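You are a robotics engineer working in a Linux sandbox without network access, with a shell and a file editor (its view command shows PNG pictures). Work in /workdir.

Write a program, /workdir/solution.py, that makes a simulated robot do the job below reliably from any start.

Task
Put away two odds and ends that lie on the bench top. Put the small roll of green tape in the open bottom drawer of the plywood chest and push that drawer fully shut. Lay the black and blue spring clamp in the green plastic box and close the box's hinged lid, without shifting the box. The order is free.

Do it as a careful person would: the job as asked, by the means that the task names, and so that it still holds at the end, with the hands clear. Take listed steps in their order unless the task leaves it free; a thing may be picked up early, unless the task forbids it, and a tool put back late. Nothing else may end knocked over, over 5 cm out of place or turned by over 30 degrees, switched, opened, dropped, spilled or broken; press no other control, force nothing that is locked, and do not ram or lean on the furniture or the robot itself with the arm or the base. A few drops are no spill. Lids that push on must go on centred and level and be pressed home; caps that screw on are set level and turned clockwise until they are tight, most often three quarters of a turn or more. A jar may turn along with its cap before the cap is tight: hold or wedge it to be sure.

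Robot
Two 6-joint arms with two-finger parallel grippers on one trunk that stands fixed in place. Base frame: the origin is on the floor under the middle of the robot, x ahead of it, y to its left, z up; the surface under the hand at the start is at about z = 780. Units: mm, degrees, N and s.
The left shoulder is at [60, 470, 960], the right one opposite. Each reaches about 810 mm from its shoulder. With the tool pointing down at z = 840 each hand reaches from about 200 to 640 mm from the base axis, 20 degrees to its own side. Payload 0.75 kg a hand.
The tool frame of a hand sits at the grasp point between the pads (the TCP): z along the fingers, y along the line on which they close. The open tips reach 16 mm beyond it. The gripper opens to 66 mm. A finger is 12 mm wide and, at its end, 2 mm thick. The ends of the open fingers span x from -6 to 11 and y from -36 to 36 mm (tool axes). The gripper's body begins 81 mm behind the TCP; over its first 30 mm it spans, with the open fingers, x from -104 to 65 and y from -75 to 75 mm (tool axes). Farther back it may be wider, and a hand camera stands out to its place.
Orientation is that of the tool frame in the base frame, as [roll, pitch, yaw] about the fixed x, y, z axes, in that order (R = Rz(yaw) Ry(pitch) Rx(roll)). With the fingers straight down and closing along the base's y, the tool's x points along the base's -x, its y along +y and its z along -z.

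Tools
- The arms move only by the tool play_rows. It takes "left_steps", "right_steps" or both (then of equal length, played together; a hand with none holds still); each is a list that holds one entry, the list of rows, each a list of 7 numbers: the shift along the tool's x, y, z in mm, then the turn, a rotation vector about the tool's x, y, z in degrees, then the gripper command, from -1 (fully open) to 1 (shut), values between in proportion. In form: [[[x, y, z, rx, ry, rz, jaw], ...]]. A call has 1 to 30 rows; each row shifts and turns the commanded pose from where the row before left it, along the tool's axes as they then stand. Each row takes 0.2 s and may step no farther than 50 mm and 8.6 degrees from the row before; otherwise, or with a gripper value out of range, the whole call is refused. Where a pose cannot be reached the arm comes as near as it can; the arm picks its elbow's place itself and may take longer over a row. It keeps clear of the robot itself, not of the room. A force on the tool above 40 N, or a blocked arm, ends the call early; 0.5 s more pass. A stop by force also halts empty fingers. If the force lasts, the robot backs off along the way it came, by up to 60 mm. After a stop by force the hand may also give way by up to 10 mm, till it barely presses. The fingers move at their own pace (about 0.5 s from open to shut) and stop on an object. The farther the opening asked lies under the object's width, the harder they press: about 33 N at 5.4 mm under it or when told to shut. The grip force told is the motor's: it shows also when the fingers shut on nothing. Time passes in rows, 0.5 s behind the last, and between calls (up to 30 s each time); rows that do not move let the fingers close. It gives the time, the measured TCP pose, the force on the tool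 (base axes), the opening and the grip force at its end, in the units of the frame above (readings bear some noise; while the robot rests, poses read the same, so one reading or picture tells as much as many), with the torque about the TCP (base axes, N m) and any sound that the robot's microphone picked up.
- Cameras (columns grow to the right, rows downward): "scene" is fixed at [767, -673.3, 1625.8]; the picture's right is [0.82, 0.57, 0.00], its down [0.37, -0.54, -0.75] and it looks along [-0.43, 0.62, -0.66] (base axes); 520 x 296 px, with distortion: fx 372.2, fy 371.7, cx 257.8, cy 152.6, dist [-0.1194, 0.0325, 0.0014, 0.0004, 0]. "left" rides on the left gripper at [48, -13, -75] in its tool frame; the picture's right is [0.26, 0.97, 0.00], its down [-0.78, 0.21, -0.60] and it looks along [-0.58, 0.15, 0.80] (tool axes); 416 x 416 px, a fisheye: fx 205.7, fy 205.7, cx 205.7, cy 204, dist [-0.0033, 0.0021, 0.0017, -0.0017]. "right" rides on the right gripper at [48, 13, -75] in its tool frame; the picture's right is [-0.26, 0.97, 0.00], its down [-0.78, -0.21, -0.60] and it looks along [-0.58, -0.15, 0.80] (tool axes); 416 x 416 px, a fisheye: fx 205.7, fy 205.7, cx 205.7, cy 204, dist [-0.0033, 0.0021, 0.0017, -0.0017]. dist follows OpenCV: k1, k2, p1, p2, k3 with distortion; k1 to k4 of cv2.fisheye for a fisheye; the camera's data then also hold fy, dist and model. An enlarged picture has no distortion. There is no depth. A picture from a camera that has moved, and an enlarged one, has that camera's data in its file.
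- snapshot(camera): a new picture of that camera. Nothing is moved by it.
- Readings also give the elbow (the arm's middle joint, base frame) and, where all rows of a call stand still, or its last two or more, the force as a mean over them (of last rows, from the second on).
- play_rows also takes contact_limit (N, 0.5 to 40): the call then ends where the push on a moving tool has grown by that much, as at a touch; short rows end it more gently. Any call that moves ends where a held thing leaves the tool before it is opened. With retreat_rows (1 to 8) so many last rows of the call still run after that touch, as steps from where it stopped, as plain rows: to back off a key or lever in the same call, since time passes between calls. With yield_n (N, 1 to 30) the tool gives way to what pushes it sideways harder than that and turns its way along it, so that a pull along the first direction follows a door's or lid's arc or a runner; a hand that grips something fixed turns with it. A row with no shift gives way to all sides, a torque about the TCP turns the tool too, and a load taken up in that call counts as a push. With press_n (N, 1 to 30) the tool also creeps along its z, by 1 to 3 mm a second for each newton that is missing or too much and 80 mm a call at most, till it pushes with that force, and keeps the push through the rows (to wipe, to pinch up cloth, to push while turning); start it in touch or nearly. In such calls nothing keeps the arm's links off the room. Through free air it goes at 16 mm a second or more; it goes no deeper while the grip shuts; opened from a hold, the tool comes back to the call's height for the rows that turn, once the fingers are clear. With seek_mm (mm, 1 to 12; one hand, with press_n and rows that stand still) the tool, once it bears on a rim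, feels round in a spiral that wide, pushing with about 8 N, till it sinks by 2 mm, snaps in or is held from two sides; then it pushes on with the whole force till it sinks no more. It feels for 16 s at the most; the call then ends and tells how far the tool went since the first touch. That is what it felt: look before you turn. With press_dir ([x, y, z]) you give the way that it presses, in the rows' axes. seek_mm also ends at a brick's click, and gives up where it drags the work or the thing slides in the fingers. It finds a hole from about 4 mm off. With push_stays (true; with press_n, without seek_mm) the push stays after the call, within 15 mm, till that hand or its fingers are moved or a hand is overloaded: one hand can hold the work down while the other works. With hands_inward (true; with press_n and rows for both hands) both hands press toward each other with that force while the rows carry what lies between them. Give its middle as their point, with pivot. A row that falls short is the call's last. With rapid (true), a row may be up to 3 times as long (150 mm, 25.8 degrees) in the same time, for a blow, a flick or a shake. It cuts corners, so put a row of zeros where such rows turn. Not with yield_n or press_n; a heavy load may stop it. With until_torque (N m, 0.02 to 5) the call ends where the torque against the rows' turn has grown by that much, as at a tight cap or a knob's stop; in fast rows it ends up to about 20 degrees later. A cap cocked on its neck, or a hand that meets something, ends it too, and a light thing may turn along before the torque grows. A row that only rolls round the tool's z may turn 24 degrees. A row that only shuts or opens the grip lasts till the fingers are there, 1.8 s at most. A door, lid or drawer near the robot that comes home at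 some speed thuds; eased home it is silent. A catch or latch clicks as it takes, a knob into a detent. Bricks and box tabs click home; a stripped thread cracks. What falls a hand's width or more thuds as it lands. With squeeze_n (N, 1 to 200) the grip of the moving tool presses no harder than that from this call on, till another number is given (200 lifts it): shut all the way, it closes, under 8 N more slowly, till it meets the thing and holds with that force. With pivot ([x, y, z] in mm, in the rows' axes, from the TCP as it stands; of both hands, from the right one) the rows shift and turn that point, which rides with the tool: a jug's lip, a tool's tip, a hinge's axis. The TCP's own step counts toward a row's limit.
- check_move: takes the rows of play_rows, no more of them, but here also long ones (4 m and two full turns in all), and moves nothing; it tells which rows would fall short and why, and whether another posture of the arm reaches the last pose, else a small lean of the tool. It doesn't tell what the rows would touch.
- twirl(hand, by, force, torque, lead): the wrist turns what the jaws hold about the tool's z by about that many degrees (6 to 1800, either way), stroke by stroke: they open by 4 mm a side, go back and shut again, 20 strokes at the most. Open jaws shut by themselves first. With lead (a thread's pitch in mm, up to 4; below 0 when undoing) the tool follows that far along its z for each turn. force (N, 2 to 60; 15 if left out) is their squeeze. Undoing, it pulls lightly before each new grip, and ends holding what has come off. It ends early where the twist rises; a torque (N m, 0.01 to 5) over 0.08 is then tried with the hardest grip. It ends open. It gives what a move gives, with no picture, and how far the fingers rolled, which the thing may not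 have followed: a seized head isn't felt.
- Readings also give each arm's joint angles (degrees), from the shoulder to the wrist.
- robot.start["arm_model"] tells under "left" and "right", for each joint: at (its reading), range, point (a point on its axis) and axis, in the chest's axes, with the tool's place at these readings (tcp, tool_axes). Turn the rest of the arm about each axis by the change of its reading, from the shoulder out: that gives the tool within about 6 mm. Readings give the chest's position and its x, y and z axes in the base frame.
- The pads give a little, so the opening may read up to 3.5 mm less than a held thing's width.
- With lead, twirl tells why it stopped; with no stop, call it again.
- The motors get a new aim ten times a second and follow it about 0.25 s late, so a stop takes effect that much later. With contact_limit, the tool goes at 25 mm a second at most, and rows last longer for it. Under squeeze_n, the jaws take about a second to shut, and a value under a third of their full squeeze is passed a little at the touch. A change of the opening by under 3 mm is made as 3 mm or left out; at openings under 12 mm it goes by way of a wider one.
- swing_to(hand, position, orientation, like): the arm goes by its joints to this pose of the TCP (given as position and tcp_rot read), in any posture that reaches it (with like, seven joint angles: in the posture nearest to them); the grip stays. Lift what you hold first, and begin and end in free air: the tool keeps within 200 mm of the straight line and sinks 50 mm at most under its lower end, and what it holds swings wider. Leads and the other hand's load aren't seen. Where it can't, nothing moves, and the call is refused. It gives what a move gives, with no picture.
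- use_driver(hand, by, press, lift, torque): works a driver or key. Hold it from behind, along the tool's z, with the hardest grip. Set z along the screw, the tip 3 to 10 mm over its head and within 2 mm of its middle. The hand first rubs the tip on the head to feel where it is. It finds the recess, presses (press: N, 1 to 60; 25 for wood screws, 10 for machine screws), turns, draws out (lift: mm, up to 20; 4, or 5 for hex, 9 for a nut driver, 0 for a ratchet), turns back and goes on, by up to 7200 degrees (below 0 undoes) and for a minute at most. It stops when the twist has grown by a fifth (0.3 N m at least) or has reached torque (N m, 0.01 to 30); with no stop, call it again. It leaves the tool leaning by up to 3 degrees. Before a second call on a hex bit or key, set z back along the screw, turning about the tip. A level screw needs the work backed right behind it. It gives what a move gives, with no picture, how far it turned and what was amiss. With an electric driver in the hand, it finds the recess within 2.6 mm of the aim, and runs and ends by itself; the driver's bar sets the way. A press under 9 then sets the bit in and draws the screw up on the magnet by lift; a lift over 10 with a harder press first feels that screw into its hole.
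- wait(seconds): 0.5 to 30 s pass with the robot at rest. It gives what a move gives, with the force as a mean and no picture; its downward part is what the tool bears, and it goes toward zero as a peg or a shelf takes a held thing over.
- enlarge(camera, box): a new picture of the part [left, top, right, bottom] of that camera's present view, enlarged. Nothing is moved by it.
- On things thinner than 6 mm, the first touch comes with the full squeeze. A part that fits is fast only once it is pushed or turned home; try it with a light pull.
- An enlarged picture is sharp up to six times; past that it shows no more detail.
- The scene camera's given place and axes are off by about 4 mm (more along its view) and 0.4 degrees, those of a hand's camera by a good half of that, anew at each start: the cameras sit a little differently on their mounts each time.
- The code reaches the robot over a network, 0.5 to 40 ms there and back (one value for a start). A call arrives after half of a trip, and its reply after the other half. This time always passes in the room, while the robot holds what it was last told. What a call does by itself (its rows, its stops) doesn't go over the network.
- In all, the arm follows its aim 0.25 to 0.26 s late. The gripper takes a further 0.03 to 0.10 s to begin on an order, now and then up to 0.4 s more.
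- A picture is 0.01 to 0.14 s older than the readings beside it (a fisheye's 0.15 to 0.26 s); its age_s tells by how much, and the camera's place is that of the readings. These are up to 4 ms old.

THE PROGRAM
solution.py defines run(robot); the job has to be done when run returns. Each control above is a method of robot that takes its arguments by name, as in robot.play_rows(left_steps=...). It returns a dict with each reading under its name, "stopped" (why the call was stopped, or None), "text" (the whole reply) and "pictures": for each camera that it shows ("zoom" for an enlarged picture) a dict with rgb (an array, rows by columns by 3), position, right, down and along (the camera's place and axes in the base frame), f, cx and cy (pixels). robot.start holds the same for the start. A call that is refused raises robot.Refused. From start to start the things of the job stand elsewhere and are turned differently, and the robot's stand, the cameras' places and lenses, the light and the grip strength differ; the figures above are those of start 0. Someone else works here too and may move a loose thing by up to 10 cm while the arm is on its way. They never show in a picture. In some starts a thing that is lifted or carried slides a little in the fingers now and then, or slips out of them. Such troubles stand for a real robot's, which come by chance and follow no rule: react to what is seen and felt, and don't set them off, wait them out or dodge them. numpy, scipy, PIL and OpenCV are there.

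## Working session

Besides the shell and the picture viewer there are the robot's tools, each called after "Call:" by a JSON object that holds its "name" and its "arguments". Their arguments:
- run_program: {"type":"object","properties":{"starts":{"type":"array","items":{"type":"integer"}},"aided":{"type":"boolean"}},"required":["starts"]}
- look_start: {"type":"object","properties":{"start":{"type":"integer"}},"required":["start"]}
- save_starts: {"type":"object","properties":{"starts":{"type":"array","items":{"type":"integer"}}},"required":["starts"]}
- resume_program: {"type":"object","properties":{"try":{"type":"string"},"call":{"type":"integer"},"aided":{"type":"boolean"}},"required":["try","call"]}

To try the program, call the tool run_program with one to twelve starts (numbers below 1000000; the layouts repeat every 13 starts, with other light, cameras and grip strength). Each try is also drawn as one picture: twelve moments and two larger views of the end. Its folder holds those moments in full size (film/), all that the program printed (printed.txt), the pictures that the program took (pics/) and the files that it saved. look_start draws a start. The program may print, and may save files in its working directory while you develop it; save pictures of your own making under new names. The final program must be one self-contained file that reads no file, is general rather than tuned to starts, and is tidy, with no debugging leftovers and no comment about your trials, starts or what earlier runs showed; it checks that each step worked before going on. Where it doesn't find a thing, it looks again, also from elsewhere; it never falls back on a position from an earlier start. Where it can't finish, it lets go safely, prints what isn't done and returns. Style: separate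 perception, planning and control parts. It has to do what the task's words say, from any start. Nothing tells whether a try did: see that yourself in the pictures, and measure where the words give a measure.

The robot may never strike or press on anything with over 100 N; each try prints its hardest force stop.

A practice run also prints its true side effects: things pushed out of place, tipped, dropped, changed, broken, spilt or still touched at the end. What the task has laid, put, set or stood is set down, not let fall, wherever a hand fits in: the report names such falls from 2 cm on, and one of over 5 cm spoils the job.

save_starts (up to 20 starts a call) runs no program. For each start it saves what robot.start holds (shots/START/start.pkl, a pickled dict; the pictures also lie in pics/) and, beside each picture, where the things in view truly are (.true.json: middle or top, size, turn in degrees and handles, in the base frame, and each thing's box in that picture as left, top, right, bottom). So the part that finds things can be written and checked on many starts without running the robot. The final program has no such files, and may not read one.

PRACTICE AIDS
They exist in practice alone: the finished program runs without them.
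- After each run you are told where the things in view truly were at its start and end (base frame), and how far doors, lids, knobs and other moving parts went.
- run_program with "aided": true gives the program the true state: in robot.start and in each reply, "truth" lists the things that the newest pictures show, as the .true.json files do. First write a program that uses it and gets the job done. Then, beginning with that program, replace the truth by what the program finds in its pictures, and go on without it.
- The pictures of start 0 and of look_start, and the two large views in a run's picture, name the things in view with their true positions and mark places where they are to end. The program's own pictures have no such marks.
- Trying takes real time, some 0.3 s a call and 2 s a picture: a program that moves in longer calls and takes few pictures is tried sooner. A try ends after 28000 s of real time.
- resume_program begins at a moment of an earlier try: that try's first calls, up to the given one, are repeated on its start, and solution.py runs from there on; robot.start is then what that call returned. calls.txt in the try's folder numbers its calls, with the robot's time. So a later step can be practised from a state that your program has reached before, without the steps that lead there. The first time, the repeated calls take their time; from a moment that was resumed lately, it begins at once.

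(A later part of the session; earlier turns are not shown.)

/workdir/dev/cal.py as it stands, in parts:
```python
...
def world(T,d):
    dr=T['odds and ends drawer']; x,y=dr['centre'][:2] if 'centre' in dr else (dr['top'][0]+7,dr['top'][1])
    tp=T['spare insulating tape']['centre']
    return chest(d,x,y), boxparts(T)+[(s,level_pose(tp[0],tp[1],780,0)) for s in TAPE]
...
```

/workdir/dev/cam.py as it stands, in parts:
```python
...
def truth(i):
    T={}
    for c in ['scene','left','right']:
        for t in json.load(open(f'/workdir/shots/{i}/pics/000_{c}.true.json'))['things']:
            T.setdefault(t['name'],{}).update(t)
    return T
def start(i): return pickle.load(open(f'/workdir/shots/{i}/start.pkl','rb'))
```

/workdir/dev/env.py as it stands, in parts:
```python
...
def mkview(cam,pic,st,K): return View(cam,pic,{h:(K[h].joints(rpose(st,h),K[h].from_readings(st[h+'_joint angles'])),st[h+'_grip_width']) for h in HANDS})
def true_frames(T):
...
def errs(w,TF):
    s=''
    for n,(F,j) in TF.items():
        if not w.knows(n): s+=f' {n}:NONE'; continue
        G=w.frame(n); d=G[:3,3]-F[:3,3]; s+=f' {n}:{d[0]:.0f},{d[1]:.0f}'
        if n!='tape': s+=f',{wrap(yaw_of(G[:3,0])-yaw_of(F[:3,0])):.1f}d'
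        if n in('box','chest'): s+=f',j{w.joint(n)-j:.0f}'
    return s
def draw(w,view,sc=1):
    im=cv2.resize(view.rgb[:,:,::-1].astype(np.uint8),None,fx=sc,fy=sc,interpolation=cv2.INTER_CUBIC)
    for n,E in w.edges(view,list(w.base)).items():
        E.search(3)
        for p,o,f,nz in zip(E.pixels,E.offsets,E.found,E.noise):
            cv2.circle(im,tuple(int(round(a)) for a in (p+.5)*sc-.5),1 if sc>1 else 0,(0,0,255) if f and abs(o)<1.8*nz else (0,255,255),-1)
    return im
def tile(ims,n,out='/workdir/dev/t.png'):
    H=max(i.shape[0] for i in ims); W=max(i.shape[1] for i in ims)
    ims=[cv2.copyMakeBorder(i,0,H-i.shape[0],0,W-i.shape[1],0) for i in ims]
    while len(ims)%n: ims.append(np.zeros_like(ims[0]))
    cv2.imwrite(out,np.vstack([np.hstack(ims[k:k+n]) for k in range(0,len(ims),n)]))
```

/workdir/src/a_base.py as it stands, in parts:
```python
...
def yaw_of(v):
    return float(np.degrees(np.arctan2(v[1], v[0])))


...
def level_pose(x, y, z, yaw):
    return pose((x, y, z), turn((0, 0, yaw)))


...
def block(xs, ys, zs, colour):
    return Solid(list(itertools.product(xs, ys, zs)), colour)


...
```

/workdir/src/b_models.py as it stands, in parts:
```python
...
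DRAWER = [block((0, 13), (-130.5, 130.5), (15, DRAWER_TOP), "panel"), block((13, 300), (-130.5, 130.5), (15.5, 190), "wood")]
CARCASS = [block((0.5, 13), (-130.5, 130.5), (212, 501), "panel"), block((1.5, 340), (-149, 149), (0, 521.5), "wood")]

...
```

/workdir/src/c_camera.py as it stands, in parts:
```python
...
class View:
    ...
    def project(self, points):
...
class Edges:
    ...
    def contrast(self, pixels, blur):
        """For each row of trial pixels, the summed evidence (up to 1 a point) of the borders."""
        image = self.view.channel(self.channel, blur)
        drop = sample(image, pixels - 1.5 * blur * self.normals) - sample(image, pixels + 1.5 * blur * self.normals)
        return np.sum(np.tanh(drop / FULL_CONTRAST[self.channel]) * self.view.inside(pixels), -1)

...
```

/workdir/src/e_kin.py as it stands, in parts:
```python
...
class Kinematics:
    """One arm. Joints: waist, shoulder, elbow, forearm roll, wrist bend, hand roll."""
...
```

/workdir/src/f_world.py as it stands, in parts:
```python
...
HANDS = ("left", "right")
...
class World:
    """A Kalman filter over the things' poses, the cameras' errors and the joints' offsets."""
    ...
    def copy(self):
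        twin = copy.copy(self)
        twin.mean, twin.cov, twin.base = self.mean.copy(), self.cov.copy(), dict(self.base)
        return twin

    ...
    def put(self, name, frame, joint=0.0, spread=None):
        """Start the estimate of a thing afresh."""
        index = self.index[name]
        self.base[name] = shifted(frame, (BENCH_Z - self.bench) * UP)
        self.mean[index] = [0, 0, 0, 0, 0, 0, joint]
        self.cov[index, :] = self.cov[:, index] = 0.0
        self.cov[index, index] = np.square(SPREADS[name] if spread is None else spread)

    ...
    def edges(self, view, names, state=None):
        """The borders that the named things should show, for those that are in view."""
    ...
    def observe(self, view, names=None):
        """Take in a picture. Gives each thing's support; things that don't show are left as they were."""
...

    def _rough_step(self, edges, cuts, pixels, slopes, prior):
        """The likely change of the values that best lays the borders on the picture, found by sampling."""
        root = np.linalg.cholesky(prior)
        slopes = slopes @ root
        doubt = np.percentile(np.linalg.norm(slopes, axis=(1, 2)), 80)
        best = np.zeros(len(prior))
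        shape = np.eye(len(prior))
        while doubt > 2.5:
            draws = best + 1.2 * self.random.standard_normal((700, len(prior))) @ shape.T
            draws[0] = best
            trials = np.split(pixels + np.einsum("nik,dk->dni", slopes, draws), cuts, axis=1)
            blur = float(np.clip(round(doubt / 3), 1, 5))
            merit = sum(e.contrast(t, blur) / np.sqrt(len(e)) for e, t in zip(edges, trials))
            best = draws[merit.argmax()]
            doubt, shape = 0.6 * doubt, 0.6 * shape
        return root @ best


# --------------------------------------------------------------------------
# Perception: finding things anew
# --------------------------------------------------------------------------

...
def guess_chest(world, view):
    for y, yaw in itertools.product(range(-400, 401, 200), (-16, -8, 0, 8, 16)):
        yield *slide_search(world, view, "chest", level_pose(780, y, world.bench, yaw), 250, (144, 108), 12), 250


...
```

```bash
cd /workdir; cat dev/env.py dev/t1.py dev/plib.py dev/tile.py; cat dev/cam.py
```

```text
import sys, glob, pickle, json, time
sys.path.insert(0,'/workdir/dev')
for _f in sorted(glob.glob('/workdir/src/*.py')): exec(compile(open(_f).read(),_f,'exec'))
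from cam import truth, start
np.set_printoptions(precision=1,suppress=True,linewidth=200)
def rpose(st,h): return pose(st[h+'_position'],Rotation.from_euler('xyz',st[h+'_tcp_rot'],degrees=True).as_matrix())
def mkview(cam,pic,st,K): return View(cam,pic,{h:(K[h].joints(rpose(st,h),K[h].from_readings(st[h+'_joint angles'])),st[h+'_grip_width']) for h in HANDS})
def true_frames(T):
    out={}
    if 'odds and ends drawer' in T:
        d=T['odds and ends drawer']; now=d.get('now',260); x,y=(d['centre'][0]+now-260,d['centre'][1]) if 'centre' in d else (d['top'][0]+7,d['top'][1])
        out['chest']=(level_pose(x+95.2,y,780,0),now)
    if 'green box' in T and 'plastic box lid' in T: b=T['green box']; out['box']=(level_pose(*b['top'][:2],780,b['yaw']),T['plastic box lid']['now'])
    if 'spare insulating tape' in T: t=T['spare insulating tape']; out['tape']=(level_pose(*t['centre'][:2],t['centre'][2]-9,0),0)
    if 'spring clamp' in T: c=T['spring clamp']; out['clamp']=(level_pose(*c['centre'][:2],c['centre'][2]-12,c['yaw'])@pose((8,-22.5,0)),0)
    return out
def errs(w,TF):
    s=''
    for n,(F,j) in TF.items():
        if not w.knows(n): s+=f' {n}:NONE'; continue
        G=w.frame(n); d=G[:3,3]-F[:3,3]; s+=f' {n}:{d[0]:.0f},{d[1]:.0f}'
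        if n!='tape': s+=f',{wrap(yaw_of(G[:3,0])-yaw_of(F[:3,0])):.1f}d'
        if n in('box','chest'): s+=f',j{w.joint(n)-j:.0f}'
    return s
def draw(w,view,sc=1):
    im=cv2.resize(view.rgb[:,:,::-1].astype(np.uint8),None,fx=sc,fy=sc,interpolation=cv2.INTER_CUBIC)
    for n,E in w.edges(view,list(w.base)).items():
        E.search(3)
        for p,o,f,nz in zip(E.pixels,E.offsets,E.found,E.noise):
            cv2.circle(im,tuple(int(round(a)) for a in (p+.5)*sc-.5),1 if sc>1 else 0,(0,0,255) if f and abs(o)<1.8*nz else (0,255,255),-1)
    return im
def tile(ims,n,out='/workdir/dev/t.png'):
    H=max(i.shape[0] for i in ims); W=max(i.shape[1] for i in ims)
    ims=[cv2.copyMakeBorder(i,0,H-i.shape[0],0,W-i.shape[1],0) for i in ims]
    while len(ims)%n: ims.append(np.zeros_like(ims[0]))
    cv2.imwrite(out,np.vstack([np.hstack(ims[k:k+n]) for k in range(0,len(ims),n)]))
from env import *
for i in map(int,sys.argv[1:]):
    s=start(i); K={h:Kinematics(s,h) for h in HANDS}; w=World(K); TF=true_frames(truth(i)); t=time.time()
    v=mkview('scene',s['pictures']['scene'],s,K)
    for n in THINGS: find(w,v,n)
    t1=time.time()-t
    print(i,'scene',errs(w,TF),{k[:2]:round(float(x),2) for k,x in w.copy().observe(v).items()},round(t1,1))
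    out=[]
    for h in HANDS: out.append({k[:2]:round(float(x),2) for k,x in w.observe(mkview(h,s['pictures'][h],s,K)).items()})
    print('   hands',errs(w,TF),out,round(time.time()-t-t1,1))
import numpy as np, cv2, pickle
from scipy.spatial.transform import Rotation as Rot
np.set_printoptions(precision=1,suppress=True,linewidth=200)
def unit(v): v=np.asarray(v,float); return v/np.linalg.norm(v)
def frame(z,x):
    z=unit(z); x=np.asarray(x,float); x=unit(x-z*(x@z)); return np.stack([x,np.cross(z,x),z],1)
def down(yaw=0,tilt=0,az=0):
    R=Rot.from_euler('z',yaw,degrees=True).as_matrix()@np.diag([-1.,1,-1])
    a=np.radians(az)
    return Rot.from_rotvec(np.radians(tilt)*np.array([np.sin(a),-np.cos(a),0])).as_matrix()@R
class Bot:
    def __init__(s,robot):
        s.r=robot; s.st=dict(robot.start); s.jaw={h:1-s.st[h+'_grip_width']/33 for h in('left','right')}; s.log=[]
        s.jaw={h:float(np.clip(v,-1,1)) for h,v in s.jaw.items()}
    def upd(s,r):
        s.st.update({k:v for k,v in r.items() if k!='pictures'}); return r
    def pose(s,h): return np.array(s.st[h+'_position']),Rot.from_euler('xyz',s.st[h+'_tcp_rot'],degrees=True).as_matrix()
    def rows(s,h,way,step=30,ang=7,jaw=None):
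        if jaw is not None: s.jaw[h]=jaw
        p,R=s.pose(h); rows=[]
        for q,Q in way:
            q=np.asarray(q,float); Q=R if Q is None else Q
            rv=Rot.from_matrix(R.T@Q).as_rotvec(degrees=True)
            n=max(1,int(np.ceil(max(np.linalg.norm(q-p)/step,np.linalg.norm(rv)/ang))))
            d=(q-p)/n; dR=Rot.from_rotvec(rv/n,degrees=True).as_matrix()
            for i in range(n):
                rows.append([*map(float,R.T@d),*map(float,rv/n),s.jaw[h]]); R=R@dR
            p=q
        return rows
    def go(s,h,*way,step=30,ang=7,jaw=None,**kw):
        rows=s.rows(h,way,step,ang,jaw)
        for i in range(0,len(rows),30):
            r=s.upd(s.r.play_rows(**{h+'_steps':[rows[i:i+30]]},**kw))
            if r['stopped']: print('STOP',r['stopped']); break
        return r
    def to(s,h,p,R=None,n=2,**kw):
        for i in range(n):
            r=s.go(h,(p,R),**kw)
            if r['stopped']: break
        return r
    def grip(s,h,jaw,**kw):
        s.jaw[h]=jaw; return s.upd(s.r.play_rows(**{h+'_steps':[[[0,0,0,0,0,0,jaw]]]},**kw))
    def show(s,h,tag=''):
        print(tag,s.st['time'],s.st[h+'_position'],s.st[h+'_tcp_rot'],'F',s.st[h+'_force'],'w',s.st[h+'_grip_width'],'q',s.st[h+'_joint angles'])
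    def keep(s,tag,r,key):
        p=r['pictures'][key]; s.log.append(dict(tag=tag,pic=p,st={k:v for k,v in s.st.items() if k not in('pictures',)},truth=r.get('truth')))
        return p
    def snap(s,cam,tag=''): return s.keep(tag,s.r.snapshot(camera=cam),cam)
    def zoom(s,P,mm,tag=''):
        if not hasattr(s,'scene'): s.scene=s.r.start['pictures'].get('scene') if 'pictures' in s.r.start and 'scene' in s.r.start['pictures'] else s.r.snapshot(camera='scene')['pictures']['scene']
        p=s.scene; d=np.asarray(P,float)-p['position']; x,y,z=d@p['right'],d@p['down'],d@p['along']
        r2=(x*x+y*y)/z/z; g=1+p['dist'][0]*r2+p['dist'][1]*r2*r2
        u,v,h=p['cx']+p['f']*x/z*g,p['cy']+p['f']*y/z*g,mm*p['f']/z/2
        return s.keep(tag,s.r.enlarge(camera='scene',box=[int(max(0,u-h)),int(max(0,v-h)),int(min(520,u+h)),int(min(296,v+h))]),'zoom')
    def save(s): pickle.dump(s.log,open('log.pkl','wb'))
import sys, cv2, numpy as np
# usage: tile.py out ncols scale files...
out,n,sc=sys.argv[1],int(sys.argv[2]),float(sys.argv[3])
ims=[]
for f in sys.argv[4:]:
    im=cv2.imread(f)
    im=cv2.resize(im,None,fx=sc,fy=sc,interpolation=cv2.INTER_CUBIC if sc>1 else cv2.INTER_AREA)
    lab='/'.join([p for p in f.split('/') if p not in('runs','pics','film','shots')])[-28:]
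    cv2.putText(im,lab,(3,14),0,0.42,(0,255,255),1)
    ims.append(im)
H=max(i.shape[0] for i in ims); W=max(i.shape[1] for i in ims)
ims=[cv2.copyMakeBorder(i,0,H-i.shape[0],0,W-i.shape[1],0) for i in ims]
while len(ims)%n: ims.append(np.zeros_like(ims[0]))
cv2.imwrite(out,np.vstack([np.hstack(ims[k:k+n]) for k in range(0,len(ims),n)]))
import numpy as np, cv2, json, pickle
class Cam:
    def __init__(s,p):
        s.pos=np.array(p['position'],float); s.R=np.array([p['right'],p['down'],p['along']],float)
        s.f=p['f']; s.fy=p.get('fy',p['f']); s.cx=p['cx']; s.cy=p['cy']
        s.model=p.get('model'); s.dist=np.array(p.get('dist',[0]*5),float); s.rgb=p.get('rgb')
        s.K=np.array([[s.f,0,s.cx],[0,s.fy,s.cy],[0,0,1]])
    def project(s,P):
        P=np.asarray(P,float); c=(P.reshape(-1,3)-s.pos)@s.R.T
        if s.model=='fisheye':
            r=np.hypot(c[:,0],c[:,1])+1e-9; t=np.arctan2(r,c[:,2]); k=s.dist
            td=t*(1+k[0]*t**2+k[1]*t**4+k[2]*t**6+k[3]*t**8)
            x,y=c[:,0]/r*td,c[:,1]/r*td
        else:
            x,y=c[:,0]/c[:,2],c[:,1]/c[:,2]
            if s.model:
                k1,k2,p1,p2,k3=s.dist; r2=x*x+y*y; g=1+k1*r2+k2*r2**2+k3*r2**3
                x,y=x*g+2*p1*x*y+p2*(r2+2*x*x), y*g+p1*(r2+2*y*y)+2*p2*x*y
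        return np.stack([s.cx+s.f*x,s.cy+s.fy*y],-1).reshape(P.shape[:-1]+(2,))
    def rays(s,uv):
        uv=np.asarray(uv,float); q=uv.reshape(-1,2)
        x,y=(q[:,0]-s.cx)/s.f,(q[:,1]-s.cy)/s.fy
        if s.model=='fisheye':
            td=np.hypot(x,y)+1e-12; t=td.copy(); k=s.dist
            for _ in range(8): t=td/(1+k[0]*t**2+k[1]*t**4+k[2]*t**6+k[3]*t**8)
            c=np.stack([x/td*np.sin(t),y/td*np.sin(t),np.cos(t)],-1)
        else:
            if s.model:
                u=cv2.undistortPoints(q.reshape(-1,1,2),s.K,s.dist).reshape(-1,2); x,y=u[:,0],u[:,1]
            c=np.stack([x,y,np.ones_like(x)],-1); c/=np.linalg.norm(c,axis=1)[:,None]
        return (c@s.R).reshape(uv.shape[:-1]+(3,))
    def at_z(s,uv,z):
        d=s.rays(uv); return s.pos+d*((z-s.pos[2])/d[...,2])[...,None]
    def ortho(s,c,size,res,z,ax=None):
        # image right = -y, image up = +x
        n=(int(size[0]/res),int(size[1]/res))
        u=(np.arange(n[0])-n[0]/2+.5)*res; v=(np.arange(n[1])-n[1]/2+.5)*res
        U,V=np.meshgrid(u,v)
        a,b=(np.array([0,-1,0]),np.array([-1,0,0])) if ax is None else ax
        P=np.array([c[0],c[1],z])+U[...,None]*a+V[...,None]*b
        m=s.project(P).astype(np.float32)
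        return cv2.remap(s.rgb,m[...,0],m[...,1],cv2.INTER_CUBIC)
def load(f):
    p=json.load(open(f[:-4]+'.json')); p['rgb']=cv2.imread(f)[:,:,::-1].copy(); return p
def truth(i):
    T={}
    for c in ['scene','left','right']:
        for t in json.load(open(f'/workdir/shots/{i}/pics/000_{c}.true.json'))['things']:
            T.setdefault(t['name'],{}).update(t)
    return T
def start(i): return pickle.load(open(f'/workdir/shots/{i}/start.pkl','rb'))
```

```bash
cd /workdir; ls dev/m_*; python -c "
import cv2
for f in ['m_scene0','m_scene1']:
    print(cv2.imread('dev/'+f+'.png').shape)
"; ls runs/005_start4 runs/005_start4/film; ls start0/pics
```

```text
dev/m_left0.png
dev/m_left1.png
dev/m_right0.png
dev/m_right1.png
dev/m_scene0.png
dev/m_scene1.png
(1184, 1560, 3)
(888, 1560, 3)
runs/005_start4:
calls.txt
film
film.png
log.pkl
log.txt
pics
printed.txt
solution.py

runs/005_start4/film:
00_0s.png
01_6s.png
02_11s.png
03_17s.png
04_22s.png
05_28s.png
06_35s.png
07_42s.png
08_48s.png
09_53s.png
10_59s.png
11_59s.png
000_left.json
000_left.png
000_right.json
000_right.png
000_scene.json
000_scene.png
```

View /workdir/dev/m_scene0.png

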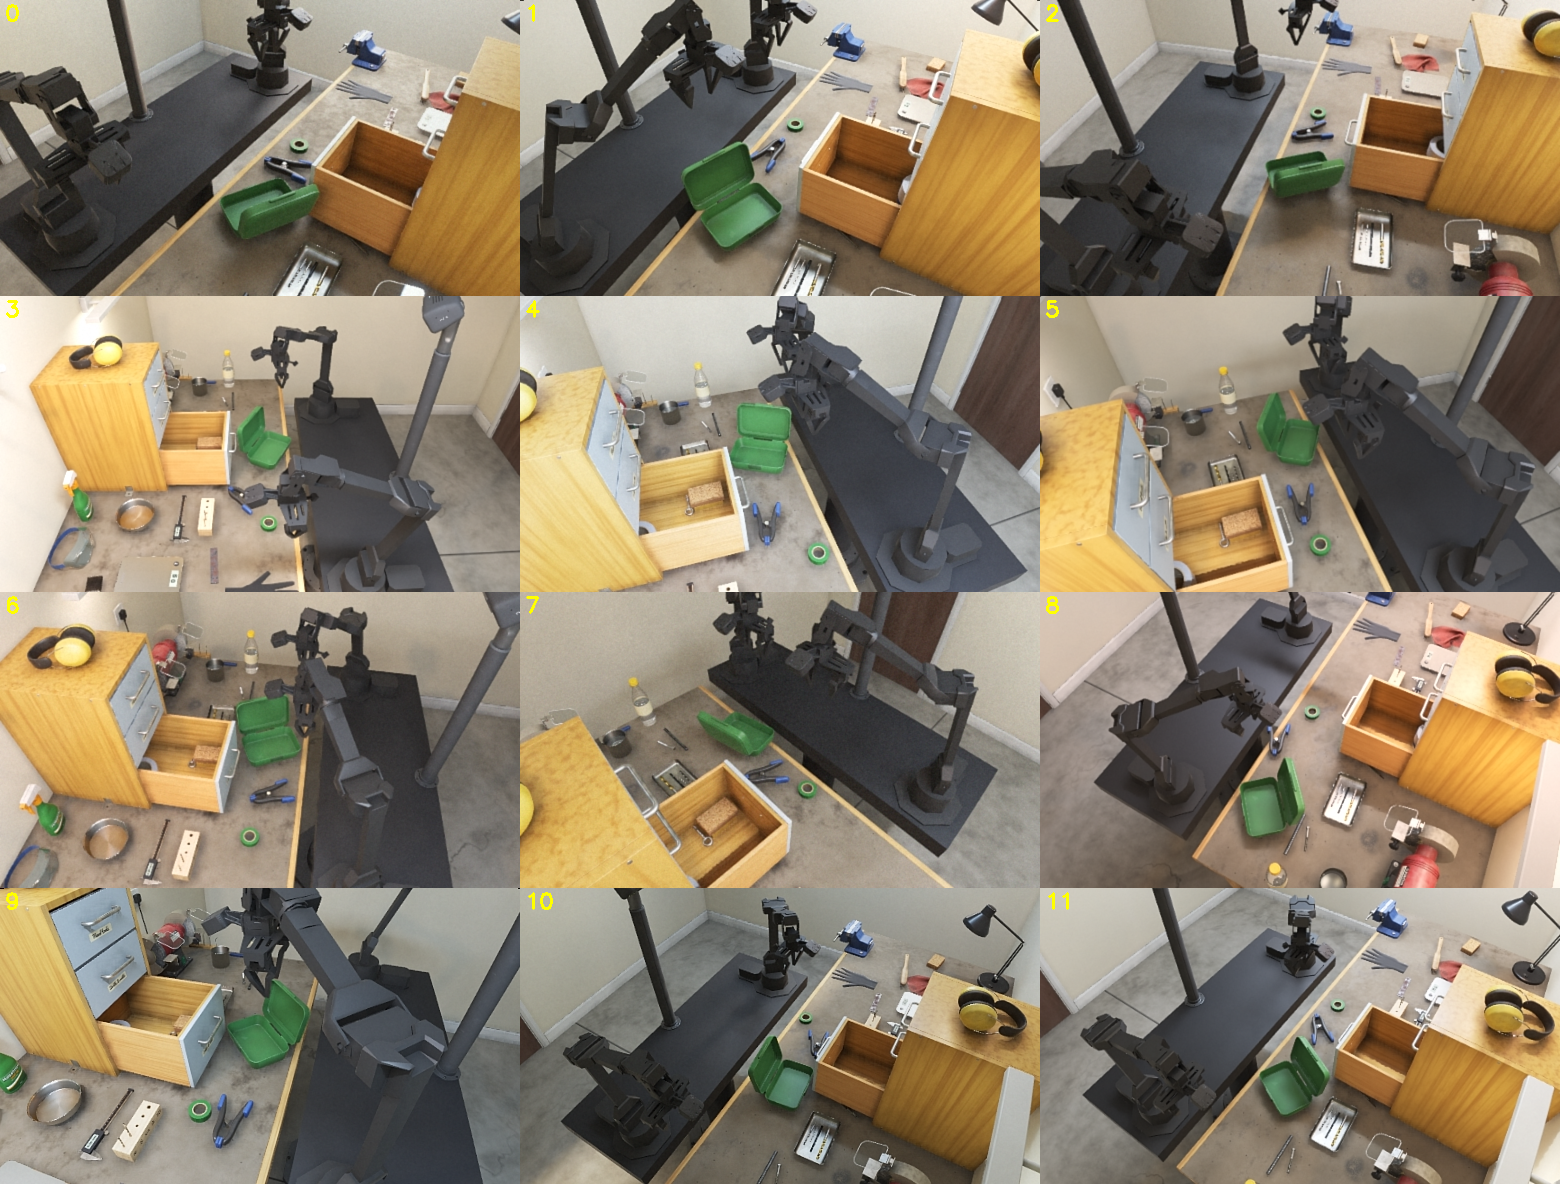

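```bash
cd /workdir/dev; export OMP_NUM_THREADS=1; cat > t2.py <<'E'
from env import *
name=sys.argv[1]; ims=[]
for i in map(int,sys.argv[2:]):
    s=start(i); K={h:Kinematics(s,h) for h in HANDS}; w=World(K); TF=true_frames(truth(i))
    v=mkview('scene',s['pictures']['scene'],s,K)
    G=sorted(GUESSERS[name](w,v),key=lambda g:-g[0])[:4]
    F,j=TF[name]
    print(i,'true',F[:2,3],round(yaw_of(F[:3,0])),j)
    for m,f,jj in G:
        t=w.copy(); t.put(name,f,jj); sup=t.observe(v,[name]).get(name,0)
        e=t.edges(v,[name]).get(name)
        print('   ',round(m,1),f[:2,3],round(yaw_of(f[:3,0])),jj,'sup',round(sup,2),errs(t,{name:TF[name]}),e and round(e.share_in_view,2))
    t=w.copy(); t.put(name,F,j); print('   from truth',t.observe(v,[name]),errs(t,{name:TF[name]}))
    ims.append(draw(t,v,1.5))
tile(ims,2)
E
python t2.py chest 3 16 19 1 8 7
```

```text
3 true [ 754.2 -150. ] 0 260.0
    6.0 [ 744. -164.] 0 250 sup 0.53  chest:-7,-5,0.6d,j1 0.76
    3.9 [ 804. -140.] -8 250 sup 0.53  chest:47,1,-0.2d,j-10 0.76
    3.6 [ 816. -188.] 8 250 sup 0.49  chest:62,-38,8.0d,j-10 0.78
    3.6 [732. -84.] 0 250 sup 0.54  chest:-12,28,0.8d,j-3 0.76
   from truth {'chest': np.float64(0.6872964169381107)}  chest:23,10,0.6d,j39
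16 true [ 754.2 -150. ] 0 260.0
    5.8 [ 732. -140.] 0 250 sup 0.59  chest:-10,12,0.1d,j-1 0.59
    3.5 [ 744. -128.] 8 250 sup 0.59  chest:-7,16,0.5d,j-1 0.59
    3.1 [ 720. -140.] -8 250 sup 0.6  chest:-14,13,-0.2d,j-1 0.59
    2.4 [ 756. -116.] 16 250 sup 0.6  chest:-3,19,0.8d,j-2 0.59
   from truth {'chest': np.float64(0.5355450236966824)}  chest:-4,3,0.2d,j1
19 true [754.2 100. ] 0 260.0
    5.6 [732.  96.] 0 250 sup 0.51  chest:-9,3,0.0d,j3 0.62
    4.8 [732.  92.] 0 250 sup 0.51  chest:-9,2,-0.0d,j3 0.62
    3.8 [720.  84.] -8 250 sup 0.51  chest:-13,0,-0.3d,j3 0.62
    3.7 [720.  92.] -8 250 sup 0.51  chest:-13,2,-0.3d,j3 0.62
   from truth {'chest': np.float64(0.5087719298245614)}  chest:-4,4,0.1d,j3
1 true [754.2 100. ] 0 260.0
    4.3 [744. 104.] 0 250 sup 0.73  chest:-24,0,0.1d,j-29 0.46
    3.7 [732. 108.] 0 250 sup 0.72  chest:-26,1,0.1d,j-29 0.46
    3.4 [732. 116.] 8 250 sup 0.73  chest:-27,2,0.4d,j-29 0.46
    3.2 [732. 108.] 8 250 sup 0.73  chest:-27,1,0.4d,j-29 0.46
   from truth {'chest': np.float64(0.8507462686567164)}  chest:1,-0,0.0d,j1
8 true [754.2 100. ] 0 260.0
    5.4 [720. 116.] 0 250 sup 0.61  chest:-36,12,0.4d,j-26 0.6
    5.2 [720. 108.] 0 250 sup 0.61  chest:-36,10,0.4d,j-27 0.6
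    4.0 [708. 128.] 8 250 sup 0.61  chest:-40,16,0.7d,j-26 0.6
    3.8 [720. 108.] 8 250 sup 0.61  chest:-36,9,0.7d,j-26 0.6
   from truth {'chest': np.float64(0.6116504854368932)}  chest:-25,8,0.4d,j-26
7 true [754.2 150. ] 0 260.0
    3.3 [732. 140.] 0 250 sup 0.69  chest:4,-2,-0.1d,j-2 0.35
    2.4 [732. 128.] -8 250 sup 0.49  chest:-22,-22,-8.0d,j-10 0.43
    2.3 [636. 400.] 0 250 sup 0.4  chest:-118,250,0.0d,j-10 0.24
    2.2 [732. 152.] 8 250 sup 0.7  chest:4,2,0.4d,j-2 0.35
   from truth {'chest': np.float64(0.5268817204301075)}  chest:-10,-3,-0.3d,j-16
```

View /workdir/dev/t.png

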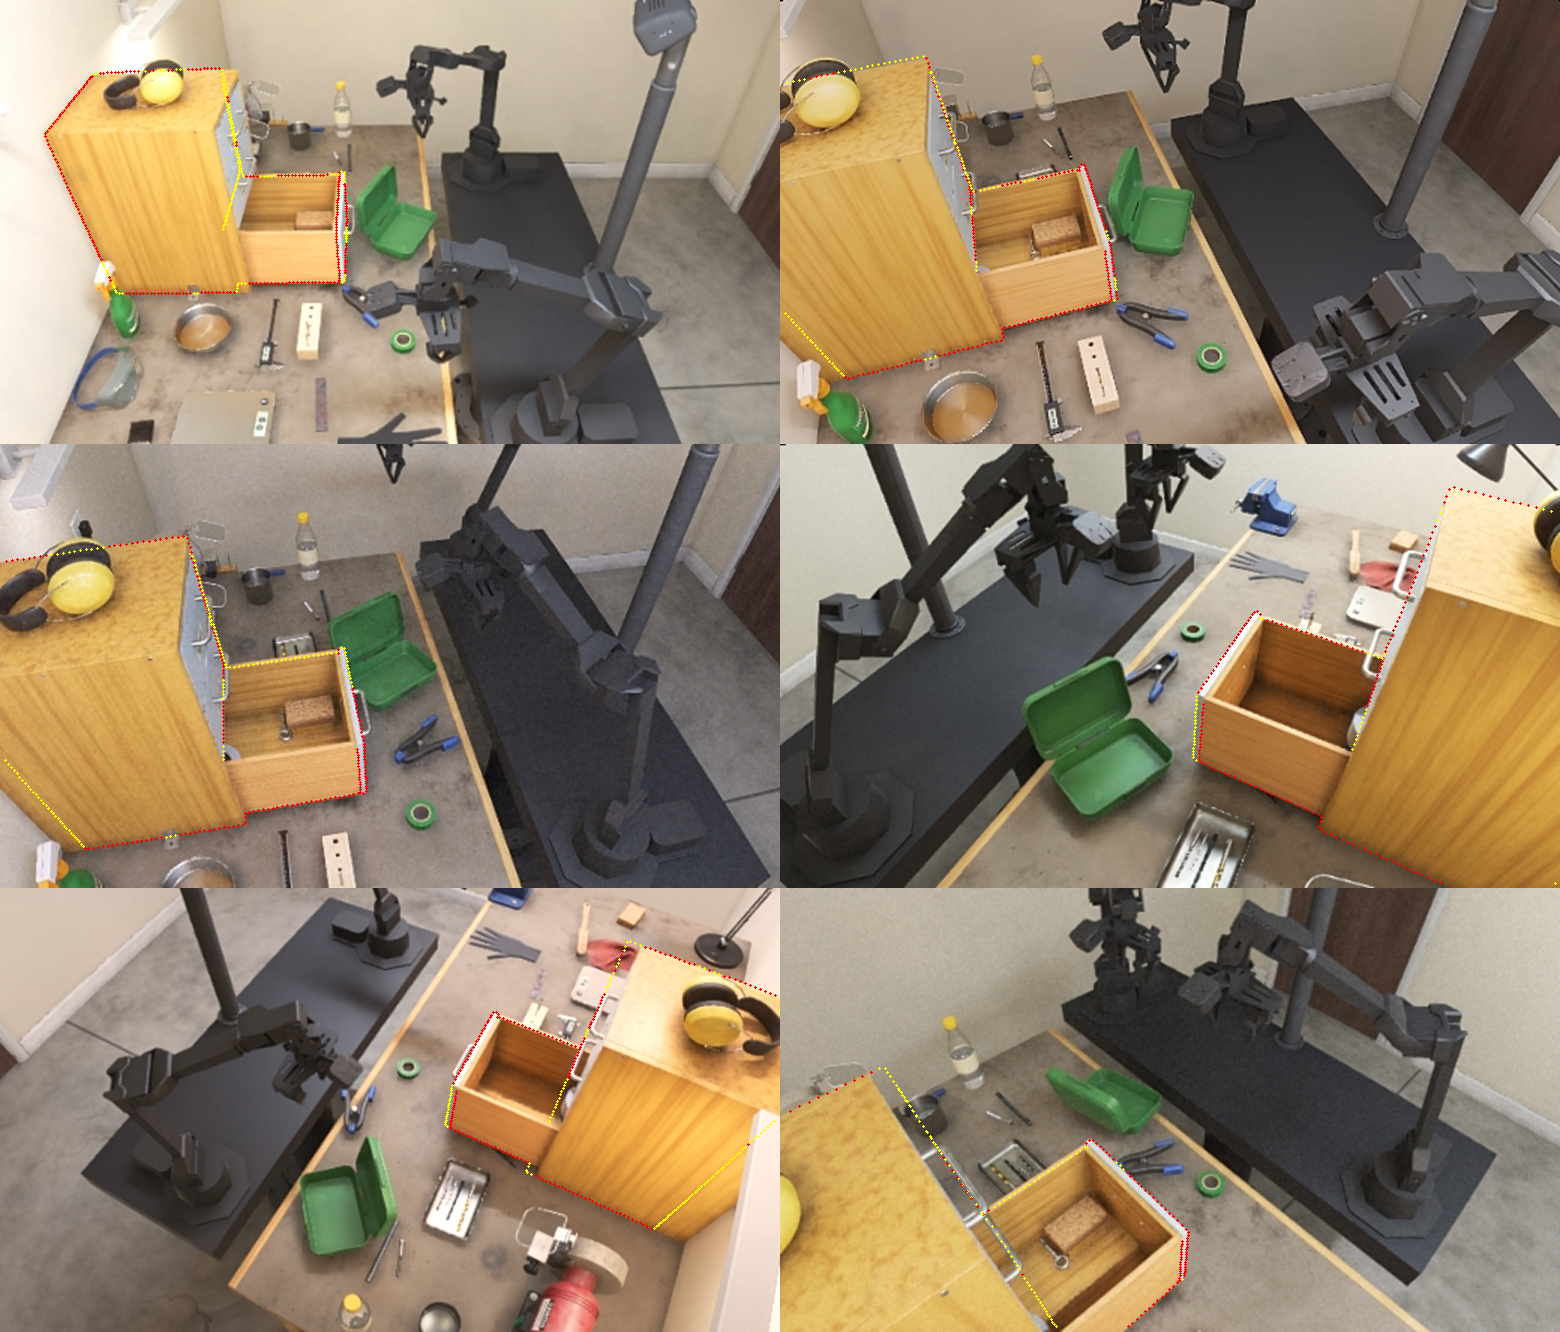

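```bash
cd /workdir/dev; export OMP_NUM_THREADS=1; python - <<'E'
import re
p='/workdir/src/f_world.py'; s=open(p).read()
a=s.index('    def _rough_step'); b=s.index('\n\n# ----',a)
s=s[:a]+'''    def _rough_step(self, edges, cuts, pixels, slopes, prior):
        """The likely change of the values that best lays the borders on the picture, found by sampling."""
        root = np.linalg.cholesky(prior)
        across = np.einsum("ni,nik->nk", np.vstack([e.normals for e in edges]), slopes @ root)
        _, sizes, ways = np.linalg.svd(across / np.sqrt(len(across)), full_matrices=False)
        basis, sizes = root @ ways[sizes > 0.7].T, sizes[sizes > 0.7]
        slopes = (slopes @ basis).astype(np.float32)
        middle, shape = np.zeros(len(sizes)), 1.2 * np.eye(len(sizes))
        for _ in range(10):
            doubt = np.linalg.norm(sizes[:, None] * shape)
            if doubt < 1.8:
                break
            draws = middle + self.random.standard_normal((500, len(sizes))) @ shape.T
            trials = np.split(pixels + np.moveaxis(slopes @ draws.T.astype(np.float32), -1, 0), cuts, axis=1)
            blur = float(np.clip(round(doubt / 4), 1, 5))
            merit = sum(e.contrast(t, blur) / np.sqrt(len(e)) for e, t in zip(edges, trials))
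            best = draws[np.argsort(0.06 * np.sum(draws ** 2, 1) - merit)[:20]]
            shape = np.linalg.cholesky(0.8 * (best - best.mean(0)).T @ (best - best.mean(0)) / 20 + 0.15 * shape @ shape.T)
            middle = best.mean(0)
        return basis @ middle
'''+s[b:]
s=s.replace('level_pose(780, y, world.bench, yaw), 250, (144, 108), 12), 250','level_pose(780, y, world.bench, yaw), 260, (144, 108), 12), 260')
open(p,'w').write(s)
E
cat > t3.py <<'E'
from env import *
import env
for D in (340,360,370,380,390,400):
    env.CARCASS[1]=block((1.5, D), (-149, 149), (0, 521.5), "wood"); out=[]
    for i in (3,16,19,8,6,10,11):
        s=start(i); K={h:Kinematics(s,h) for h in HANDS}; w=World(K); F,j=true_frames(truth(i))['chest']
        v=mkview('scene',s['pictures']['scene'],s,K)
        w.put('chest',F,j,(1,1,0,0,0,.1,1)); out.append(round(float(w.observe(v,['chest'])['chest']),2))
    print(D,out)
E
python t3.py
```

```text
340 [0.53, 0.55, 0.5, 0.66, 0.64, 0.59, 0.66]
360 [0.54, 0.57, 0.56, 0.67, 0.65, 0.62, 0.7]
370 [0.53, 0.64, 0.57, 0.68, 0.66, 0.62, 0.69]
380 [0.77, 0.59, 0.53, 0.68, 0.68, 0.63, 0.69]
390 [0.76, 0.65, 0.62, 0.8, 0.85, 0.68, 0.75]
400 [0.82, 0.62, 0.58, 0.68, 0.8, 0.64, 0.71]
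```

```bash
cd /workdir/dev; export OMP_NUM_THREADS=1; sed -i 's/block((1.5, 340)/block((1.5, 391)/' ../src/b_models.py; python t1.py $(seq 0 19) | grep -v hands
```

```text
0 scene  chest:-8,-9,0.2d,j2 box:-7,-11,-0.3d,j-0 tape:-10,-12 clamp:110,13,-179.1d {'ch': 0.82, 'bo': 0.87, 'ta': 0.62, 'cl': 0.71} 1.5
1 scene  chest:-3,1,-0.2d,j2 box:-6,2,0.4d,j-1 tape:-7,4 clamp:-7,2,-0.2d {'ch': 0.84, 'bo': 0.75, 'ta': 0.71, 'cl': 0.96} 1.4
2 scene  chest:-6,3,0.1d,j1 box:-4,-1,-0.4d,j-0 tape:-8,5 clamp:-7,4,-0.5d {'ch': 0.73, 'bo': 0.96, 'ta': 0.65, 'cl': 0.93} 1.4
3 scene  chest:-1,-10,0.6d,j2 box:-2,-19,0.7d,j-1 tape:-7,-13 clamp:-22,9,147.3d {'ch': 0.75, 'bo': 0.93, 'ta': 0.79, 'cl': 0.67} 1.6
4 scene  chest:2,8,0.5d,j1 box:4,2,-0.3d,j-3 tape:-1,4 clamp:0,7,0.4d {'ch': 0.72, 'bo': 0.82, 'ta': 1.0, 'cl': 0.96} 1.4
5 scene  chest:8,-16,0.2d,j4 box:6,-9,0.0d,j0 tape:7,-6 clamp:6,-6,-0.2d {'ch': 0.81, 'bo': 0.93, 'ta': 1.0, 'cl': 1.0} 1.5
6 scene  chest:-2,2,0.3d,j1 box:-2,-5,0.8d,j-2 tape:-4,0 clamp:-3,-1,-1.3d {'ch': 0.85, 'bo': 0.85, 'ta': 1.0, 'cl': 0.94} 1.6
7 scene  chest:6,-0,0.4d,j-1 box:10,-5,0.4d,j0 tape:8,-3 clamp:7,-4,-1.8d {'ch': 0.69, 'bo': 0.94, 'ta': 0.86, 'cl': 0.99} 1.4
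8 scene  chest:-10,11,0.5d,j0 box:-5,5,0.0d,j0 tape:-11,9 clamp:-11,9,-1.0d {'ch': 0.79, 'bo': 0.85, 'ta': 0.75, 'cl': 0.97} 1.5
9 scene  chest:2,-11,-0.2d,j2 box:-4,-15,-0.7d,j-1 tape:-1,-7 clamp:-1,-6,-1.0d {'ch': 0.88, 'bo': 0.73, 'ta': 0.92, 'cl': 1.0} 1.6
10 scene  chest:-6,7,-0.1d,j2 box:-8,7,0.2d,j-1 tape:-9,11 clamp:-8,4,-0.7d {'ch': 0.74, 'bo': 0.87, 'ta': 0.7, 'cl': 0.87} 1.4
11 scene  chest:-7,4,-0.2d,j4 box:-8,3,-0.4d,j-0 tape:-12,8 clamp:-12,6,0.4d {'ch': 0.74, 'bo': 0.95, 'ta': 0.71, 'cl': 0.95} 1.5
12 scene  chest:NONE box:-2,-11,0.8d,j2 tape:0,-3 clamp:-4,-4,-2.0d {'bo': 0.94, 'ta': 0.99, 'cl': 0.81} 1.3
13 scene  chest:-5,10,0.6d,j-2 box:2,6,0.5d,j-4 tape:-3,8 clamp:117,37,-178.1d {'ch': 0.78, 'bo': 0.67, 'ta': 0.99, 'cl': 0.95} 1.5
14 scene  chest:4,5,0.6d,j-0 box:9,13,-0.1d,j-0 tape:6,7 clamp:4,9,-0.1d {'ch': 0.57, 'bo': 0.85, 'ta': 0.92, 'cl': 0.99} 1.4
15 scene  chest:-4,-1,0.3d,j1 box:-3,-5,0.1d,j0 tape:-5,-4 clamp:-5,-2,-1.1d {'ch': 0.72, 'bo': 0.99, 'ta': 0.72, 'cl': 0.88} 1.4
16 scene  chest:-10,13,0.2d,j0 box:-8,15,0.3d,j-1 tape:-8,10 clamp:-10,12,-0.0d {'ch': 0.63, 'bo': 0.84, 'ta': 0.96, 'cl': 0.99} 1.5
17 scene  chest:-7,-13,0.2d,j5 box:-12,-19,0.8d,j-1 tape:-14,-15 clamp:NONE {'ch': 0.76, 'bo': 0.78, 'ta': 0.94} 1.3
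18 scene  chest:-3,4,-0.1d,j-0 box:-0,2,-0.5d,j0 tape:NONE clamp:-4,5,-0.4d {'ch': 0.82, 'bo': 0.97, 'cl': 0.97} 1.4
19 scene  chest:-5,-1,-0.1d,j4 box:-7,-4,-0.5d,j-2 tape:-8,1 clamp:-8,-0,-1.0d {'ch': 0.62, 'bo': 0.75, 'ta': 1.0, 'cl': 1.0} 1.4
```

```bash
cd /workdir/dev; export OMP_NUM_THREADS=1; python t2.py chest 12; python t2.py tape 18; python t2.py clamp 0 13 3 17; cat > t4.py <<'E'
from env import *
ims=[]
for n,i in [('clamp',0),('clamp',13),('clamp',3),('clamp',17),('tape',18),('clamp',12)]:
    s=start(i); K={h:Kinematics(s,h) for h in HANDS}; w=World(K); TF=true_frames(truth(i))
    v=mkview('scene',s['pictures']['scene'],s,K)
    for m in TF: w.put(m,*TF[m],spread=(.5,.5,0,0,0,.3,.3))
    print(i,w.observe(v))
    im=draw(w,v,5); c=(v.project(TF[n][0][:3,3])*5).astype(int)
    im=cv2.copyMakeBorder(im,200,200,200,200,0)
    ims.append(im[c[1]:c[1]+400,c[0]:c[0]+400])
tile(ims,3)
E
python t4.py
```

```text
12 true [804.2 200. ] 0 260.0
    4.2 [804. 200.] 0 260 sup 0.58  chest:1,6,0.0d,j0 0.45
    4.1 [792. 200.] 8 260 sup 0.59  chest:-0,6,0.4d,j0 0.45
    3.2 [780. 176.] -8 260 sup 0.46  chest:-24,-24,-8.0d,j0 0.46
    2.1 [768. 176.] -16 260 sup 0.45  chest:-36,-24,-16.0d,j0 0.56
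   from truth {'chest': np.float64(0.5782312925170068)}  chest:1,6,-0.0d,j0
18 true [379. 235.] 0 0
    5.0 [378.5 240.9] 0 0 sup 0.62  tape:-3,10 1.0
   from truth {'tape': np.float64(0.6111111111111112)}  tape:-2,6
0 true [341.5 108.3] -168 0
    6.5 [331.7 111.8] -170 0 sup 0.67  clamp:-9,2,-1.3d 0.82
    6.5 [330.2 113. ] -171 0 sup 0.67  clamp:-10,3,-1.3d 0.82
    6.4 [330.8 111.9] -171 0 sup 0.68  clamp:-9,2,-1.3d 0.82
    4.5 [453.  132.2] 10 0 sup 0.6  clamp:112,24,-179.6d 0.81
   from truth {'clamp': np.float64(0.6938775510204082)}  clamp:-4,-0,-1.1d
13 true [341.5 108.3] -168 0
    8.1 [344.9 103.6] -165 0 sup 0.89  clamp:4,-0,1.8d 0.82
    8.1 [346.  102.1] -166 0 sup 0.89  clamp:4,-1,1.7d 0.82
    8.0 [347. 102.] -164 0 sup 0.89  clamp:4,-1,1.8d 0.82
    7.1 [461.4 135.3] 16 0 sup 0.63  clamp:122,29,-174.8d 0.81
   from truth {'clamp': np.float64(0.9081632653061225)}  clamp:3,2,1.6d
3 true [444.7  44.6] -40 0
    5.7 [435.3  31.3] -41 0 sup 1.0  clamp:-9,-8,0.2d 0.36
    4.6 [430.9  41.2] 103 0 sup 0.59  clamp:-18,2,147.2d 0.52
    4.1 [461.   59.5] 139 0 sup 0.37  clamp:16,15,179.3d 0.66
    4.0 [469.4  45.6] -77 0 sup 0.35  clamp:25,1,-36.7d 0.64
   from truth {'clamp': np.float64(0.9615384615384616)}  clamp:-3,-0,0.4d
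17 true [421.8 208.3] 76 0
    4.0 [384.1 211.4] 41 0 sup 0.39  clamp:-38,3,-35.1d 0.89
    3.7 [375.8 201.6] -103 0 sup 0.49  clamp:-46,-7,-179.1d 0.84
    2.9 [397.9 171.3] -139 0 sup 0.45  clamp:-24,-37,144.9d 0.69
    2.8 [402.3 185.2] 77 0 sup 0.37  clamp:-19,-23,0.9d 0.79
   from truth {'clamp': np.float64(0.3977272727272727)}  clamp:0,0,0.0d
0 {'chest': np.float64(0.7956204379562044), 'box': np.float64(0.8389830508474576), 'tape': np.float64(0.6323529411764706), 'clamp': np.float64(0.7444444444444445)}
13 {'chest': np.float64(0.7797356828193832), 'box': np.float64(0.5523255813953488), 'tape': np.float64(0.9861111111111112), 'clamp': np.float64(0.9183673469387755)}
3 {'chest': np.float64(0.7702265372168284), 'box': np.float64(0.8540145985401459), 'tape': np.float64(0.7916666666666666), 'clamp': np.float64(1.0)}
17 {'chest': np.float64(0.7634408602150538), 'box': np.float64(0.7602339181286549), 'tape': np.float64(0.9166666666666666), 'clamp': np.float64(1.0)}
18 {'chest': np.float64(0.8102189781021898), 'box': np.float64(0.9827586206896551), 'tape': np.float64(0.625), 'clamp': np.float64(0.94)}
12 {'chest': np.float64(0.5918367346938775), 'box': np.float64(0.9027777777777778), 'tape': np.float64(0.9722222222222222), 'clamp': np.float64(0.7875)}
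```

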